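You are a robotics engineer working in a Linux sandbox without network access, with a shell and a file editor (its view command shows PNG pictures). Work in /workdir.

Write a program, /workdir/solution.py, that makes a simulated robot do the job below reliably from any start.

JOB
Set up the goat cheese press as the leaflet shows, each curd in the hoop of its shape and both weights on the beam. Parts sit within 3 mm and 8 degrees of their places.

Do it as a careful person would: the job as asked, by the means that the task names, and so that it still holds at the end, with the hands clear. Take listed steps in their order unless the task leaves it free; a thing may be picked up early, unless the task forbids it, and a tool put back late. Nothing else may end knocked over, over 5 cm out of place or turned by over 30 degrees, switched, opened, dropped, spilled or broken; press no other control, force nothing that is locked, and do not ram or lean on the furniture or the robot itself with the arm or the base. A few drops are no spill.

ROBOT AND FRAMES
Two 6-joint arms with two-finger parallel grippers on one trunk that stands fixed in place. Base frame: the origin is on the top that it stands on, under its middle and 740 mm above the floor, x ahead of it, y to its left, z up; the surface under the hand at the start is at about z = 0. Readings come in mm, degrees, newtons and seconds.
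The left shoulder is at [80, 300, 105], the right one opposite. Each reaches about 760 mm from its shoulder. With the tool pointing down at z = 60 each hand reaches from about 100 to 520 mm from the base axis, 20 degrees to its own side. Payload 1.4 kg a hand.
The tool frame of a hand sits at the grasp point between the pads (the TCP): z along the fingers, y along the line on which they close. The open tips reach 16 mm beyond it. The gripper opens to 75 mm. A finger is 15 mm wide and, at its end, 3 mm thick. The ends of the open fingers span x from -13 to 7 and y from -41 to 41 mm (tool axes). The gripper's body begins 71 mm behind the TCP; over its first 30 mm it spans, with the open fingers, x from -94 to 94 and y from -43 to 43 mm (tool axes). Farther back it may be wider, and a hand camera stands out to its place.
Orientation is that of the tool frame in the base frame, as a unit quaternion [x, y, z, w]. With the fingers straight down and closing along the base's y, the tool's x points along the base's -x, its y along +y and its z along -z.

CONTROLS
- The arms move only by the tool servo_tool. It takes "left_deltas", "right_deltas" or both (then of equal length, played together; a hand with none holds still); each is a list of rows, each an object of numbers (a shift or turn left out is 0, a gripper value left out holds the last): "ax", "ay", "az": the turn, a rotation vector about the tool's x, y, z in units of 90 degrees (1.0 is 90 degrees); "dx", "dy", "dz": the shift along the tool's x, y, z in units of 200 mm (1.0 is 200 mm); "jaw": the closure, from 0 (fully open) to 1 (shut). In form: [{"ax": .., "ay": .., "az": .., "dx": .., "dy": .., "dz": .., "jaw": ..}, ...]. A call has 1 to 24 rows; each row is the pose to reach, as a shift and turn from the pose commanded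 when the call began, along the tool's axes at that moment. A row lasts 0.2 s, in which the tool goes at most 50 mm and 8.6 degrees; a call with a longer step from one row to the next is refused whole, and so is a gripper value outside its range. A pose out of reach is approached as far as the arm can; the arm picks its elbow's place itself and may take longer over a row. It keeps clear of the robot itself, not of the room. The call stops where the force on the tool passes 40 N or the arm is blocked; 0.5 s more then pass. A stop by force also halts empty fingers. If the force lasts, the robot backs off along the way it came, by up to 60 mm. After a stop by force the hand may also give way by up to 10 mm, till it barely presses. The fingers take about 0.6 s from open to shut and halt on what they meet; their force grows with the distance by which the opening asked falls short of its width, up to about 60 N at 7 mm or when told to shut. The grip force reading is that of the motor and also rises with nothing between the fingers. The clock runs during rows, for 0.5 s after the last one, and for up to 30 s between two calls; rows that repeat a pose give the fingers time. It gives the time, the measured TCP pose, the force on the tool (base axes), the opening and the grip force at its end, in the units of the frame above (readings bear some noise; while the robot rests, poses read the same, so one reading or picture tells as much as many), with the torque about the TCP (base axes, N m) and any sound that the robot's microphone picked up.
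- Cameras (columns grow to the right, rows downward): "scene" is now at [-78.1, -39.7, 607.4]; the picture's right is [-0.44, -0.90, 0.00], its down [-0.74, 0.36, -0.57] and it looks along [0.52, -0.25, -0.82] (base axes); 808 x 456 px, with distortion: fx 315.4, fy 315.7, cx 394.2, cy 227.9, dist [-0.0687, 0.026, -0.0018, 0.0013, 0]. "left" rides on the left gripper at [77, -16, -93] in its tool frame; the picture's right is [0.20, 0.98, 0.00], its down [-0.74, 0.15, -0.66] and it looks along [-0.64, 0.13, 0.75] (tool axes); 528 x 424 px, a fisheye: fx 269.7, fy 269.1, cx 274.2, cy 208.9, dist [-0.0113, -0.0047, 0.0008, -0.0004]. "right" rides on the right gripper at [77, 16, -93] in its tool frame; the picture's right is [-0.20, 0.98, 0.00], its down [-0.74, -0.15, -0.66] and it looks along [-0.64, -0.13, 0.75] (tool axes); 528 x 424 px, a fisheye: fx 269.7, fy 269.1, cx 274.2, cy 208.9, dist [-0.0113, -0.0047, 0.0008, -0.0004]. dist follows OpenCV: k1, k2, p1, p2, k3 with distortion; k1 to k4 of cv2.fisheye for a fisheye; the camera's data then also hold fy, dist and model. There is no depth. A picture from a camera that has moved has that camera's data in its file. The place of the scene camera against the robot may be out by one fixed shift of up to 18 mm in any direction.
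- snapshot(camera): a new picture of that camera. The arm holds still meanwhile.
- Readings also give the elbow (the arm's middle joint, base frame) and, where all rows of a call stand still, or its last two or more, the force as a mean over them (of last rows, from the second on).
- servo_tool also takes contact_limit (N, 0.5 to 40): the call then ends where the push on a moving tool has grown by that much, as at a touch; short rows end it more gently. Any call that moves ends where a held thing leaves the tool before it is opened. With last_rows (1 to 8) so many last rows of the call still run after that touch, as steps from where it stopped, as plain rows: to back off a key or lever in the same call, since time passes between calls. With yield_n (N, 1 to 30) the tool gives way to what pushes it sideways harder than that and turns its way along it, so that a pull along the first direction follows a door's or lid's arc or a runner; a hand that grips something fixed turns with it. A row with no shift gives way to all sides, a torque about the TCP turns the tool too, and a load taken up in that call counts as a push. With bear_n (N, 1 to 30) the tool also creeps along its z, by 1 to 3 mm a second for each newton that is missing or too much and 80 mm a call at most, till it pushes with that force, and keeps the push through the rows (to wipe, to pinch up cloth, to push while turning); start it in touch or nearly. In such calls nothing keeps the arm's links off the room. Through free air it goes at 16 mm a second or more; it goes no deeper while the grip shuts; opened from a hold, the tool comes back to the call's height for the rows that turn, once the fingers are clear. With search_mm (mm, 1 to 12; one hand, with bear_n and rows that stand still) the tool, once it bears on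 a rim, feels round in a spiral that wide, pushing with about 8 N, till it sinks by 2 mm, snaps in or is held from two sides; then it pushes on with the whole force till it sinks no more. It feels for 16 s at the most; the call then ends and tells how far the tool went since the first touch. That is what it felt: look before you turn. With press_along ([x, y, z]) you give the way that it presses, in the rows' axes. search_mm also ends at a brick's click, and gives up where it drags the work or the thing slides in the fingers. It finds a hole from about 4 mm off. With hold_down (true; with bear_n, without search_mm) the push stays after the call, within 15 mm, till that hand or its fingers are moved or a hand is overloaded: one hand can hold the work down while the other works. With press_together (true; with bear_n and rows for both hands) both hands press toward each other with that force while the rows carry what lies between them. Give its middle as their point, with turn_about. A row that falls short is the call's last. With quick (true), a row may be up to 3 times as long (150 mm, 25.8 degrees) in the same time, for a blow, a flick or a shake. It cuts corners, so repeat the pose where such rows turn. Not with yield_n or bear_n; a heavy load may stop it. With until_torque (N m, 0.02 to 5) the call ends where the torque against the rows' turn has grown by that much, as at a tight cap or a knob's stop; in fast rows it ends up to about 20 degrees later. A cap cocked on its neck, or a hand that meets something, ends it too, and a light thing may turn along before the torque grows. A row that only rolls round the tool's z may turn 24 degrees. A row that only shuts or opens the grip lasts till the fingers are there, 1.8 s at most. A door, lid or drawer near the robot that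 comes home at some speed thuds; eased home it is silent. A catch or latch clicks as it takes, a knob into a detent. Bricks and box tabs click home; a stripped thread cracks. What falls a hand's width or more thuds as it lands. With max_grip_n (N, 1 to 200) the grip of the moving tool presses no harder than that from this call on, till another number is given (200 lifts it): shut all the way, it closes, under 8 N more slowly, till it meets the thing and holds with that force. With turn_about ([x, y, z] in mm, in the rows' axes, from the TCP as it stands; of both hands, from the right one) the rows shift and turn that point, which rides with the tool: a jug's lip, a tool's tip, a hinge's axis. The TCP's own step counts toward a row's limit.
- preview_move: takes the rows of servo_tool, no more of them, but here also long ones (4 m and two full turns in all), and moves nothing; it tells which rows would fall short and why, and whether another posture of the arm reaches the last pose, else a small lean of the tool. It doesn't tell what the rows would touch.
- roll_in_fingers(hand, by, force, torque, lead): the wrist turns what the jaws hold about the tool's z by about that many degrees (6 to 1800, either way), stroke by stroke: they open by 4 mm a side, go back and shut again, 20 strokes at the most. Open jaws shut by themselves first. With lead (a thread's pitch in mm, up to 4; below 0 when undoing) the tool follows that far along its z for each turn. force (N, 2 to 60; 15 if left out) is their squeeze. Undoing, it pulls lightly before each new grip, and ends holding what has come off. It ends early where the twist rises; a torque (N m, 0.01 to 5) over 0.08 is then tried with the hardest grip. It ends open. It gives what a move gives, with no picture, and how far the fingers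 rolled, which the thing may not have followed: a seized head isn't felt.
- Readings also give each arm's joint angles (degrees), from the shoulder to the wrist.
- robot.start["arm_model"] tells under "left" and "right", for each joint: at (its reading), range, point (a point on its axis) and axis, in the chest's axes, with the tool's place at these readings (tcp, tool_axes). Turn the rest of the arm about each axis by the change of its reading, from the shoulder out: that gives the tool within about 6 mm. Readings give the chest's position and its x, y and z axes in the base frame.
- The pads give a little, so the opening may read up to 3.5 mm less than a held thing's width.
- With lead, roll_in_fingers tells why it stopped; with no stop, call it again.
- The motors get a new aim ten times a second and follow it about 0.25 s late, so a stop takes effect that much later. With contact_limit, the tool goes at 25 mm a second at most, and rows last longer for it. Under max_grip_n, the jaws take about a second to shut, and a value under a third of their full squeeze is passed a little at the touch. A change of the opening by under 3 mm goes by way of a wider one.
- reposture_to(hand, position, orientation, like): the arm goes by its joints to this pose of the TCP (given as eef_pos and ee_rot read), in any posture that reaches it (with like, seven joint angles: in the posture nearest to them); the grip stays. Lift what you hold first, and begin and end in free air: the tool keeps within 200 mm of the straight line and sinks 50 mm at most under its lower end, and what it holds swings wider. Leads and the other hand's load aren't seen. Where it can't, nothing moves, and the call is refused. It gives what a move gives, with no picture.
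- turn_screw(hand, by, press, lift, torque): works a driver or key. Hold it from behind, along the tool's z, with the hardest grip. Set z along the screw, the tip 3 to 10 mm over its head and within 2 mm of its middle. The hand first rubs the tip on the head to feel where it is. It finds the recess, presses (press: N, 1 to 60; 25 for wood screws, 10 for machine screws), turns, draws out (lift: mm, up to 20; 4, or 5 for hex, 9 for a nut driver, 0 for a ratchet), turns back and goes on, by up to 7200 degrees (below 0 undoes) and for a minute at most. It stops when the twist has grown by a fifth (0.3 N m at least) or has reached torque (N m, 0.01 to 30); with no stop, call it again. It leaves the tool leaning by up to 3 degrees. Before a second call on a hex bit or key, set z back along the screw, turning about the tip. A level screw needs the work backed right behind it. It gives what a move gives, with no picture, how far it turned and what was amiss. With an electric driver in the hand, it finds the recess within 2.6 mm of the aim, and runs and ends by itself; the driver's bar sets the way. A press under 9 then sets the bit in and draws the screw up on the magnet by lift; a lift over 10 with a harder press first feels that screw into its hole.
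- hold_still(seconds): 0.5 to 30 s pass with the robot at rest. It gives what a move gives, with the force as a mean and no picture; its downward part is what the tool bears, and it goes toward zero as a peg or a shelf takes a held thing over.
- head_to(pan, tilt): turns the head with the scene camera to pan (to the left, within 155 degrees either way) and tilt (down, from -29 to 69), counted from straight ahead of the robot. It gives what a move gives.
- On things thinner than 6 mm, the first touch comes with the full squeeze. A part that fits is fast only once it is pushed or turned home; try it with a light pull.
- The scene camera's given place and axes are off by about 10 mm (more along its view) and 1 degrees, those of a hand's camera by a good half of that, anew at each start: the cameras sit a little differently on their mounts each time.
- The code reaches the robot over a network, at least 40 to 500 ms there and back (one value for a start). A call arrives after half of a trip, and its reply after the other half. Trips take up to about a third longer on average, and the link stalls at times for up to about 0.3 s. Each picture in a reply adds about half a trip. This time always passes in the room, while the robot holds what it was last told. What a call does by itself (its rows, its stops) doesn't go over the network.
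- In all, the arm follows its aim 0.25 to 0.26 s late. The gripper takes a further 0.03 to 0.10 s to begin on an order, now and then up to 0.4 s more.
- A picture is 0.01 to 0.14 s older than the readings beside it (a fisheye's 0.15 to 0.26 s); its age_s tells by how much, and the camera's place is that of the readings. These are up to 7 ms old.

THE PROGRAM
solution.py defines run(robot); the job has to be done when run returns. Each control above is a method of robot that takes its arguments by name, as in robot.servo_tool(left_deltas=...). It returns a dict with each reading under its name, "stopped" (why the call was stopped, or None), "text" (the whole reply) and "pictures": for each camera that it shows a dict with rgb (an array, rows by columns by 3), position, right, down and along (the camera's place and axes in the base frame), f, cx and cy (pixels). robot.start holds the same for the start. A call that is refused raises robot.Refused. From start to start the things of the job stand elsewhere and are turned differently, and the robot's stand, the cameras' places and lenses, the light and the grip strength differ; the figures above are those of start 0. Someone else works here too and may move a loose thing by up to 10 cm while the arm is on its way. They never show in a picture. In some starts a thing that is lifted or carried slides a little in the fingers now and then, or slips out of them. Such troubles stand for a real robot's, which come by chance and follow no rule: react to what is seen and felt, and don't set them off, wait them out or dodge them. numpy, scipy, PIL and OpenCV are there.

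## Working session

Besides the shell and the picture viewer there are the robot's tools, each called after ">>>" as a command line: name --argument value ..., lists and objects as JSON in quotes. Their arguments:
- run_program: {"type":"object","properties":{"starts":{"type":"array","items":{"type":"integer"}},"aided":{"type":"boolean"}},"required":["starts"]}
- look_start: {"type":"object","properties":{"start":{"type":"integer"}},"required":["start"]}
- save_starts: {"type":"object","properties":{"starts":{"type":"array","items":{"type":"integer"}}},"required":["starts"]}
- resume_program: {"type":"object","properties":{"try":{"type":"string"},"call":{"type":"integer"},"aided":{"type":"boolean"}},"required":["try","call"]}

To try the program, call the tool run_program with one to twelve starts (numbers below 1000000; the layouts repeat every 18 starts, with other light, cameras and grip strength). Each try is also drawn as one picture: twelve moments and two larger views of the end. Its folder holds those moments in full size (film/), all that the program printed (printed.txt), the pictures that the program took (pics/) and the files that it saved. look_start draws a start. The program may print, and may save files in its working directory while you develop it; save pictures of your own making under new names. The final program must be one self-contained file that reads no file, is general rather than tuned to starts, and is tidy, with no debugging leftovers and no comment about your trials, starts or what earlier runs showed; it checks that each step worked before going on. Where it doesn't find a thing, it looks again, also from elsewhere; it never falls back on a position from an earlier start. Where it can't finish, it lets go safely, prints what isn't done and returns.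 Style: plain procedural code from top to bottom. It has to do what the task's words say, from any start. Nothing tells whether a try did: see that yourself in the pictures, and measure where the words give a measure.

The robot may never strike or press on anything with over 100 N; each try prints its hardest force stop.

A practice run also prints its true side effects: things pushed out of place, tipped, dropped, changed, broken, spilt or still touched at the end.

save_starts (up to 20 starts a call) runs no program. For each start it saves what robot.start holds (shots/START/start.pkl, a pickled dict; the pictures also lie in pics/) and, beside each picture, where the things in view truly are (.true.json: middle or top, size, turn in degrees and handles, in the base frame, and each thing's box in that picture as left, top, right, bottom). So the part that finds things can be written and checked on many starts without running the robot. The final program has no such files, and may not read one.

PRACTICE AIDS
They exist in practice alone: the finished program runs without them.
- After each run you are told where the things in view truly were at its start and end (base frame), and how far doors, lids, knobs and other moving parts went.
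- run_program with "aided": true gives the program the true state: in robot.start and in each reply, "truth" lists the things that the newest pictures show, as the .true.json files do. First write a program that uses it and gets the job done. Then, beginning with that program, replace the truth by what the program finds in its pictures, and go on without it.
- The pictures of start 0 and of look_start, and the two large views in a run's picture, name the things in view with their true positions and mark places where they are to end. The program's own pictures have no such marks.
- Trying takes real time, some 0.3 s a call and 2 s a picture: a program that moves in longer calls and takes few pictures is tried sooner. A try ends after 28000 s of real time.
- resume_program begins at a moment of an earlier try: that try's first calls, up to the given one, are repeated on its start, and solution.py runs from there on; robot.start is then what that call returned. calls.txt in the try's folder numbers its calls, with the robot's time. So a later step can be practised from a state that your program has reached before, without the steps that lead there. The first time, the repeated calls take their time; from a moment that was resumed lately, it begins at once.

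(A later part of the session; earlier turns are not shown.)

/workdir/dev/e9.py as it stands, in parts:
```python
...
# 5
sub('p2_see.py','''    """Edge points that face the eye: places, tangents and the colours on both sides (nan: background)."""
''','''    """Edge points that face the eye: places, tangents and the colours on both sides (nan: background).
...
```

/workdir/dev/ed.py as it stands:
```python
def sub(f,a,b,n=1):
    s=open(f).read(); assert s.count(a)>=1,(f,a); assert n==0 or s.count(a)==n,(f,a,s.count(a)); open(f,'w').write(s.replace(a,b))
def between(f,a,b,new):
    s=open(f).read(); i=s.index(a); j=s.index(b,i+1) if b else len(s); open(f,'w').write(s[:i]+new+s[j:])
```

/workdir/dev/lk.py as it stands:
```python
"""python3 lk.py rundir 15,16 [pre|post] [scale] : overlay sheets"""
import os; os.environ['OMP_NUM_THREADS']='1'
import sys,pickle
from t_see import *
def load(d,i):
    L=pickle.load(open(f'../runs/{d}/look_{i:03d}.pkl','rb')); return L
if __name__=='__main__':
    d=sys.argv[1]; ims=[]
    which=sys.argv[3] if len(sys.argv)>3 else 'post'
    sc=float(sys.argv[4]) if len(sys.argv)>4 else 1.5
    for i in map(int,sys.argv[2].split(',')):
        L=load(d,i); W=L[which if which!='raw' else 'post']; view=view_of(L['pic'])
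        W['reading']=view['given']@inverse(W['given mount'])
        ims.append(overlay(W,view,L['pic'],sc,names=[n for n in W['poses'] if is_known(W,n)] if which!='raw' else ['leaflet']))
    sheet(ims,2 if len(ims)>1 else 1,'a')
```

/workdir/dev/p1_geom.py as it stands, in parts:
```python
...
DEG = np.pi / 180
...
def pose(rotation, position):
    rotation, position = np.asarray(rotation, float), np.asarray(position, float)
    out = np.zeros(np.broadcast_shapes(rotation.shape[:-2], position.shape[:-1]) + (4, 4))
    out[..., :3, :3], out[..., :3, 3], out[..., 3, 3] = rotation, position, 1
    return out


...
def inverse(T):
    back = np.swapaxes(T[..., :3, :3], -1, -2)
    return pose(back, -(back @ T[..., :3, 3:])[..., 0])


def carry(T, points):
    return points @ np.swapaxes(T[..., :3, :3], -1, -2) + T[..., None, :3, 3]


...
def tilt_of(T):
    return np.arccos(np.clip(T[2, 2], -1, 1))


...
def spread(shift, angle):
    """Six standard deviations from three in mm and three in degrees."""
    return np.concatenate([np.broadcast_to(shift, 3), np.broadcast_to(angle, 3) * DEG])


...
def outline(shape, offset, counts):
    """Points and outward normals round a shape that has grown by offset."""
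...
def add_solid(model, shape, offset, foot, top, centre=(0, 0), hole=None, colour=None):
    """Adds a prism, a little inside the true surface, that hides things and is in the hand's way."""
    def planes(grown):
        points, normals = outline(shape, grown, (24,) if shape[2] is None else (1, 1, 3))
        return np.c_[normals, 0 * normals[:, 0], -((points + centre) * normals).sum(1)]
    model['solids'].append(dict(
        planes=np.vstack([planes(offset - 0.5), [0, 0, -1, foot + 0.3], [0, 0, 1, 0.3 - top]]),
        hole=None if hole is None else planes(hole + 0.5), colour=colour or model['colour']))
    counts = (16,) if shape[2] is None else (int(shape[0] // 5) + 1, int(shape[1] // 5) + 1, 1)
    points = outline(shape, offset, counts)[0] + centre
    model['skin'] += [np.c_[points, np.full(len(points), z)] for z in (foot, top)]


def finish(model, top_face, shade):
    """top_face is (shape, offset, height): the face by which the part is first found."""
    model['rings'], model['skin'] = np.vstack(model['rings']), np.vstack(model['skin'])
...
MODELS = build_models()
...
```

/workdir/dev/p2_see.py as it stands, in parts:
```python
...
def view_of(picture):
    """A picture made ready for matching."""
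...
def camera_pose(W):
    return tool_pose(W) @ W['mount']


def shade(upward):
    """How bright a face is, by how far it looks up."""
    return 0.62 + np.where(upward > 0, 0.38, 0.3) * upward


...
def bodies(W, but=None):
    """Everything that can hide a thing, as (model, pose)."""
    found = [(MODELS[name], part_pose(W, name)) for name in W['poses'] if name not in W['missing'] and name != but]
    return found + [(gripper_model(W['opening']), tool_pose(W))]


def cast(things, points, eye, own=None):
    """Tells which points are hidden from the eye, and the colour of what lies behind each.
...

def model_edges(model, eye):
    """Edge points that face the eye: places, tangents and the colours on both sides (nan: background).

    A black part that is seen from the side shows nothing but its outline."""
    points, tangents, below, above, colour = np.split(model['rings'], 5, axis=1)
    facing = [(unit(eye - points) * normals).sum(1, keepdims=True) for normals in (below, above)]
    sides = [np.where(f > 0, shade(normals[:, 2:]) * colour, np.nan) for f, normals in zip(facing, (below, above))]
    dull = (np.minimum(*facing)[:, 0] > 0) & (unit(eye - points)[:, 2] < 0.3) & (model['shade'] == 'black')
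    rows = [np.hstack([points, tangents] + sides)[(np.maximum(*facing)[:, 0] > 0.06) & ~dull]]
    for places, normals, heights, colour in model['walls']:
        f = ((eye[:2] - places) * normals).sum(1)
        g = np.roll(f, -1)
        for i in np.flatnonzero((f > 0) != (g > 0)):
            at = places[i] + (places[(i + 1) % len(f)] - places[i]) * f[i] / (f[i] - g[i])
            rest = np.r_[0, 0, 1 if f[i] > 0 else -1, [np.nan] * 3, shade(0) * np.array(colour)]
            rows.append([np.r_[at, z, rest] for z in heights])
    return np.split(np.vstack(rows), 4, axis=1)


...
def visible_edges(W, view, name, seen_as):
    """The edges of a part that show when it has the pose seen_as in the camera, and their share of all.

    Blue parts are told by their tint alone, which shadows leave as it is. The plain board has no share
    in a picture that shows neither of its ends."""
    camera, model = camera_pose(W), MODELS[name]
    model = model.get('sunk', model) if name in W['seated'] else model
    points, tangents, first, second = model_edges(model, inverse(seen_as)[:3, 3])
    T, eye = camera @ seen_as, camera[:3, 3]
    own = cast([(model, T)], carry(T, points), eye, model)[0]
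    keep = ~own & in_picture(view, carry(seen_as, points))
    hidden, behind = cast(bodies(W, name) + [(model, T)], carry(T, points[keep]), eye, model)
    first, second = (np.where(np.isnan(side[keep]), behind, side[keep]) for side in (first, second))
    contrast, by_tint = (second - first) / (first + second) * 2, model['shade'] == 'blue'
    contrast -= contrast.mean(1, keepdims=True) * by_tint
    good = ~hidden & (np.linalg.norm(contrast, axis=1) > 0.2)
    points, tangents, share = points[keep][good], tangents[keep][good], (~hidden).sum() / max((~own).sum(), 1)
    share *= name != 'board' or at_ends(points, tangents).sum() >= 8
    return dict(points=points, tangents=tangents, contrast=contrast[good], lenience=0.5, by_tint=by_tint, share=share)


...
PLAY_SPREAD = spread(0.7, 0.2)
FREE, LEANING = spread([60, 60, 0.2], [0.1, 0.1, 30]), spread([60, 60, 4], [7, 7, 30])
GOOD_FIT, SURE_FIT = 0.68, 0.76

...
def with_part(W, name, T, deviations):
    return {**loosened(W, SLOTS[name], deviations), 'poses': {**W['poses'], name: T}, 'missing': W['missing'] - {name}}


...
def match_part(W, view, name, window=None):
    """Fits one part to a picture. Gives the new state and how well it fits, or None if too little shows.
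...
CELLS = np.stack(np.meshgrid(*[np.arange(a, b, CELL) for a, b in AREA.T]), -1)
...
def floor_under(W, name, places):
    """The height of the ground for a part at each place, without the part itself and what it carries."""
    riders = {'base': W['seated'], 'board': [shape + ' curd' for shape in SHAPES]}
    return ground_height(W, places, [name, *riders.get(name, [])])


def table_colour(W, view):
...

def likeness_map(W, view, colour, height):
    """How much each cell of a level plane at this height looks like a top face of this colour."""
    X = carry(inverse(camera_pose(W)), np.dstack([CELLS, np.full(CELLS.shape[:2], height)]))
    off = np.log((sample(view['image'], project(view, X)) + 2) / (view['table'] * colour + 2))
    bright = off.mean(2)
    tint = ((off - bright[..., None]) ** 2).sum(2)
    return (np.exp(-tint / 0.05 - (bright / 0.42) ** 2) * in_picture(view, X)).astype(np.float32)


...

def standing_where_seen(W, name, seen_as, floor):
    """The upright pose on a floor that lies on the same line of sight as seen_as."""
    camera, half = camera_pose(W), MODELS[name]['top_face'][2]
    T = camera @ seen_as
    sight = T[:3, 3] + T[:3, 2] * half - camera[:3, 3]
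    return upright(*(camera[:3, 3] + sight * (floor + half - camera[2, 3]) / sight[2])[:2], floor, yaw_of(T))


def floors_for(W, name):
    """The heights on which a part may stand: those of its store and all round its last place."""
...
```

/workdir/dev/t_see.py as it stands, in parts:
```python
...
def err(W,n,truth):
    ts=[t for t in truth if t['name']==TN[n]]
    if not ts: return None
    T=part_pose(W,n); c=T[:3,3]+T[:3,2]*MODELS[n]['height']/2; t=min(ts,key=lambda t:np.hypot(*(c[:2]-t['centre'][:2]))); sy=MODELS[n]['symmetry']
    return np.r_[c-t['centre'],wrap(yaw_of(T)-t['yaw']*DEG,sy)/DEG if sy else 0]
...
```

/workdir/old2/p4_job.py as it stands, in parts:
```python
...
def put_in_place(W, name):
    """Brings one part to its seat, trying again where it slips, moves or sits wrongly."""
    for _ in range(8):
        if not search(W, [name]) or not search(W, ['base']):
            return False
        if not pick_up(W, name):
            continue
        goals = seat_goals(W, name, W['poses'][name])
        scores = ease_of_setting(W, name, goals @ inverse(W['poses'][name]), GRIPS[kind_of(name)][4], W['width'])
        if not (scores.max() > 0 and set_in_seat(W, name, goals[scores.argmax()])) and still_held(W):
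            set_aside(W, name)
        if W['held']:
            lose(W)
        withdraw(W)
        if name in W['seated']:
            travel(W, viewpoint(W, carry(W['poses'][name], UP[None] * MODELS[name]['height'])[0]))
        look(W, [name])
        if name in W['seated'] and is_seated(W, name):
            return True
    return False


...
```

```bash
cd /workdir/dev; cat > e10.py <<'EOF'
from ed import *
f='p1_geom.py'
sub(f,"""    model['solids'].append(dict(
        planes=np.vstack([planes(offset - 0.5), [0, 0, -1, foot + 0.3], [0, 0, 1, 0.3 - top]]),
        hole=None if hole is None else planes(hole + 0.5), colour=colour or model['colour']))
    counts = (16,) if shape[2] is None else (int(shape[0] // 5) + 1, int(shape[1] // 5) + 1, 1)
    points = outline(shape, offset, counts)[0] + centre
    model['skin'] += [np.c_[points, np.full(len(points), z)] for z in (foot, top)]
""","""    counts = (16,) if shape[2] is None else (int(shape[0] // 5) + 1, int(shape[1] // 5) + 1, 1)
    points = outline(shape, offset, counts)[0] + centre
    model['skin'].append(np.vstack([np.c_[points, np.full(len(points), z)] for z in (foot, top)]))
    model['solids'].append(dict(
        planes=np.vstack([planes(offset - 0.5), [0, 0, -1, foot + 0.3], [0, 0, 1, 0.3 - top]]), skin=model['skin'][-1],
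        hole=None if hole is None else planes(hole + 0.5), colour=colour or model['colour']))
""")
f='p2_see.py'
sub(f,"def model_edges(model, eye):","def model_edges(model, eye, up):")
sub(f,"""    sides = [np.where(f > 0, shade(normals[:, 2:]) * colour, np.nan) for f, normals in zip(facing, (below, above))]
""","""    sides = [np.where(f > 0, shade(faces @ up[:, None]) * colour, np.nan) for f, faces in zip(facing, (below, above))]
""")
sub(f,"[np.nan] * 3, shade(0) * np.array(colour)]","[np.nan] * 3, shade(normals[i] @ up[:2]) * np.array(colour)]")
sub(f,"""    points, tangents, first, second = model_edges(model, inverse(seen_as)[:3, 3])
    T, eye = camera @ seen_as, camera[:3, 3]
""","""    T, eye = camera @ seen_as, camera[:3, 3]
    points, tangents, first, second = model_edges(model, inverse(seen_as)[:3, 3], T[2, :3])
""")
sub(f,"""FREE, LEANING = spread([60, 60, 0.2], [0.1, 0.1, 30]), spread([60, 60, 4], [7, 7, 30])
""","""FREE, LEANING, FALLEN = spread([60, 60, 0.2], [0.1, 0.1, 30]), spread([60, 60, 4], [7, 7, 30]), spread(5, 8)
""")
sub(f,'''def likeness_map(W, view, colour, height):
    """How much each cell of a level plane at this height looks like a top face of this colour."""
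    X = carry(inverse(camera_pose(W)), np.dstack([CELLS, np.full(CELLS.shape[:2], height)]))
''','''def likeness_map(W, view, colour, height, cells=CELLS):
    """How much each cell of a level plane at this height looks like a face of this colour."""
    X = carry(inverse(camera_pose(W)), np.dstack([cells, np.full(cells.shape[:2], height)]))
''')
sub(f,'''def standing_where_seen(''','''def outline_scores(W, view, name, poses, centre):
    """How well the outlines of a part at some poses round a point cover what has its colour.

    Gives the scores and the poses, each shifted over the table to where it does that best."""
    model, eye, cell, half, slack = MODELS[name], camera_pose(W)[:3, 3], 1.5, 36, 14
    ticks = np.arange(-half - slack, half + slack + 1) * cell
    cells = centre[:2] + np.stack(np.meshgrid(ticks, ticks), -1)
    gain = likeness_map(W, view, 0.8 * np.array(model['colour']), centre[2], cells) - 0.3
    masks = np.zeros((len(poses), 2 * half + 1, 2 * half + 1), np.float32)
    for solid in model['solids']:
        rays = carry(poses, solid['skin']) - eye
        on_plane = (eye + rays * (centre[2] - eye[2]) / rays[..., 2:] - centre)[..., :2]
        for mask, points in zip(masks, np.int32((on_plane / cell + half) * 16)):
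            cv2.fillConvexPoly(mask, cv2.convexHull(points), 1, shift=4)
            if solid['hole'] is not None:
                mask -= np.minimum(*[cv2.fillConvexPoly(0 * mask, end, 1, shift=4) for end in np.split(points, 2)])
    scores = np.array([cv2.matchTemplate(gain, mask, cv2.TM_CCORR).ravel() for mask in masks])
    rows, columns = np.array(np.divmod(scores.argmax(1), 2 * slack + 1)) - slack
    return scores.max(1), pose(np.eye(3), np.c_[columns, rows, 0 * rows] * cell) @ poses


def fallen_candidates(W, view, name, floor):
    """Poses at which a small part may lean on something or lie on its side, with its lowest point on a floor."""
    model = MODELS[name]
    likeness = likeness_map(W, view, 0.8 * np.array(model['colour']), floor + 20)
    blobs = cv2.GaussianBlur(likeness, (0, 0), 5) - cv2.GaussianBlur(likeness, (0, 0), 14)
    peaks = (blobs > 0.1) & (blobs == cv2.dilate(blobs, np.ones((17, 17))))
    centres = np.c_[CELLS[peaks], np.full(peaks.sum(), floor + 20)]
    free = np.abs(floor_under(W, name, centres[:, :2]) - floor) < 3
    free &= ~cast(bodies(W), centres, camera_pose(W)[:3, 3])[0]
    distances = np.linalg.norm(centres[:, :2] - W['poses'][name][:2, 3], axis=1)
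    tilts = [16, 32, 48, 64, 90] + [115] * name.endswith('follower')
    angles = np.meshgrid(np.arange(0, 360, 20), tilts, np.arange(0, max(model['symmetry'] / DEG, 1), 22.5))
    turns = Rotation.from_euler('ZXZ', np.reshape(angles, (3, -1)).T, degrees=True).as_matrix()
    skins = carry(pose(turns, np.zeros(3)), model['skin'])
    middles, found = (skins.min(1) + skins.max(1)) / 2, []
    for centre in centres[free][np.argsort((distances - 400 * blobs[peaks])[free])[:2]]:
        poses = pose(turns, np.c_[centre[:2] - middles[:, :2], floor - skins[..., 2].min(1)])
        scores, poses = outline_scores(W, view, name, poses, centre)
        while (scores > 0.5 * scores.max()).any() and len(found) % 9 < 8:
            found.append(poses[scores.argmax()])
            scores[poses[:, :3, 2] @ found[-1][:3, 2] > np.cos(14 * DEG)] = 0
    return found


def standing_where_seen(''')
EOF
python3 e10.py; cat > t_fall.py <<'EOF'
"""python3 t_fall.py run name looks : silhouette candidates and their matches"""
from lk import *
import p2_see as S
np.set_printoptions(precision=0,suppress=True,linewidth=200)
def prep(d,i,n):
    L=load(d,i); W=L['post']; view=view_of(L['pic']); W['missing']=W['missing']|{n}; W['dropped']=W['dropped']|{n}
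    view['table']=table_colour(W,view); return L,W,view
if __name__=='__main__':
    d,n=sys.argv[1:3]
    for i in eval(sys.argv[3]):
        L,W,view=prep(d,i,n); t0=time.time(); o=[]
        if view['table'] is None: continue
        for floor in floors_for(W,n):
            for T in fallen_candidates(W,view,n,floor):
                m=match_part(with_part(W,n,T,spread(3,8)),view,n)
                if m:
                    P=m['state']['poses'][n]; o.append((m['support'],f"f{floor:.0f} t{tilt_of(T)/DEG:.0f}>{tilt_of(P)/DEG:.0f} s{m['support']*100:.0f}/{m['surprise']:.0f} e{err(m['state'],n,L['truth'])}"))
        print(i,f'{time.time()-t0:.1f}s',len(o),' | '.join(s for _,s in sorted(o,reverse=True)[:3]))
EOF
python3 - <<'EOF'
from ed import *
sub('p2_see.py',"""        while (scores > 0.5 * scores.max()).any() and len(found) % 9 < 8:
            found.append(poses[scores.argmax()])
            scores[poses[:, :3, 2] @ found[-1][:3, 2] > np.cos(14 * DEG)] = 0
""","""        for _ in range(8):
            found.append(poses[scores.argmax()])
            scores[poses[:, :3, 2] @ found[-1][:3, 2] > np.cos(14 * DEG)] = -np.inf
""")
EOF
OMP_NUM_THREADS=1 python3 t_fall.py 028_start162 "oval curd" "range(85,100)"
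```

```text
85 3.9s 32 f0 t32>26 s93/2 e[-34.  -8.   1.  -7.] | f0 t48>27 s91/11 e[-36.  -7.   2.  -6.] | f0 t48>53 s57/2 e[-37.  -6.   5. -11.]
86 2.7s 24 f0 t32>26 s97/4 e[-33. -11.  -2.  -8.] | f0 t16>25 s97/2 e[-31. -13.  -3.  -9.] | f0 t48>27 s94/13 e[-33. -10.  -1.  -8.]
87 3.3s 32 f0 t16>25 s94/3 e[-32. -16.  -3.  -6.] | f0 t32>27 s94/3 e[-33. -15.  -2.  -6.] | f0 t48>31 s93/18 e[-34. -12.  -0.  -1.]
88 2.8s 24 f0 t64>31 s90/33 e[-36.  -3.   4.  -7.] | f0 t32>28 s90/12 e[-35.  -5.   3.  -4.] | f0 t48>47 s85/3 e[-32. -12.  -1.   3.]
89 3.8s 32 f0 t32>26 s96/2 e[-34.  -8.   1.  -7.] | f0 t48>27 s96/11 e[-35.  -7.   3.  -7.] | f0 t64>59 s79/1 e[258. 219.  10.  27.]
90 3.6s 32 f0 t16>24 s98/5 e[-28. -10.  -5. -17.] | f0 t16>25 s92/11 e[-28. -10.  -4. -37.] | f0 t32>29 s88/4 e[-36.  -8.   2. -46.]
91 3.9s 32 f0 t16>24 s98/2 e[-29. -12.  -3.  -4.] | f0 t32>25 s97/3 e[-33. -10.   0.  -2.] | f0 t64>61 s83/7 e[-33. -12.   1.  10.]
92 3.6s 32 f0 t90>94 s92/3 e[213. 236.   2.  85.] | f0 t90>86 s82/4 e[212. 237.  -1.  41.] | f0 t32>30 s58/5 e[204. 242.   6.  65.]
93 3.8s 32 f0 t32>25 s97/2 e[-33.  -9.   0.  -8.] | f0 t48>26 s95/13 e[-34.  -8.   1.  -8.] | f0 t32>29 s80/2 e[-32. -10.  -2.   9.]
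94 3.2s 32 f0 t16>24 s94/3 e[-29. -14.  -3.  -8.] | f0 t32>26 s94/3 e[-31. -13.  -2.  -7.] | f0 t48>48 s86/3 e[-33.  -8.   2.   2.]
95 3.9s 32 f0 t16>25 s90/5 e[-33.  -8.  -0.  -7.] | f0 t32>25 s89/1 e[-34.  -8.   0.  -8.] | f0 t48>38 s52/5 e[-39. -10.   7. -19.]
96 3.9s 32 f0 t32>26 s92/2 e[-34.  -8.   1.  -7.] | f16 t64>55 s75/24 e[  8. 188.  27. -20.] | f0 t48>46 s74/11 e[-34.  -7.   5.   8.]
97 3.5s 32 f0 t16>23 s98/5 e[-28. -10.  -4. -14.] | f0 t16>21 s96/23 e[-25. -10.  -6. -17.] | f0 t16>23 s93/13 e[-28. -10.  -4. -27.]
98 4.1s 32 f0 t48>29 s74/13 e[-43.  -4.   9.  -3.] | f0 t32>25 s74/1 e[-33.  -8.   0.  -7.] | f0 t16>24 s72/3 e[-31.  -9.  -1.  -5.]
99 3.2s 32 f0 t32>26 s96/2 e[-34.  -8.   1.  -6.] | f0 t48>55 s89/2 e[295. 218.   3.  44.] | f0 t64>60 s82/3 e[293. 216.   5.  28.]
```

```bash
cd /workdir; ls; wc -l dev/p*.py; cmp solution.py old3/solution_024.py && echo same
```

```text
dev
old2
old3
pics
runs
shots
solution.py
start0
v
  429 dev/p1_geom.py
  554 dev/p2_see.py
  302 dev/p3_plan.py
  671 dev/p4_job.py
 1956 total
same
```

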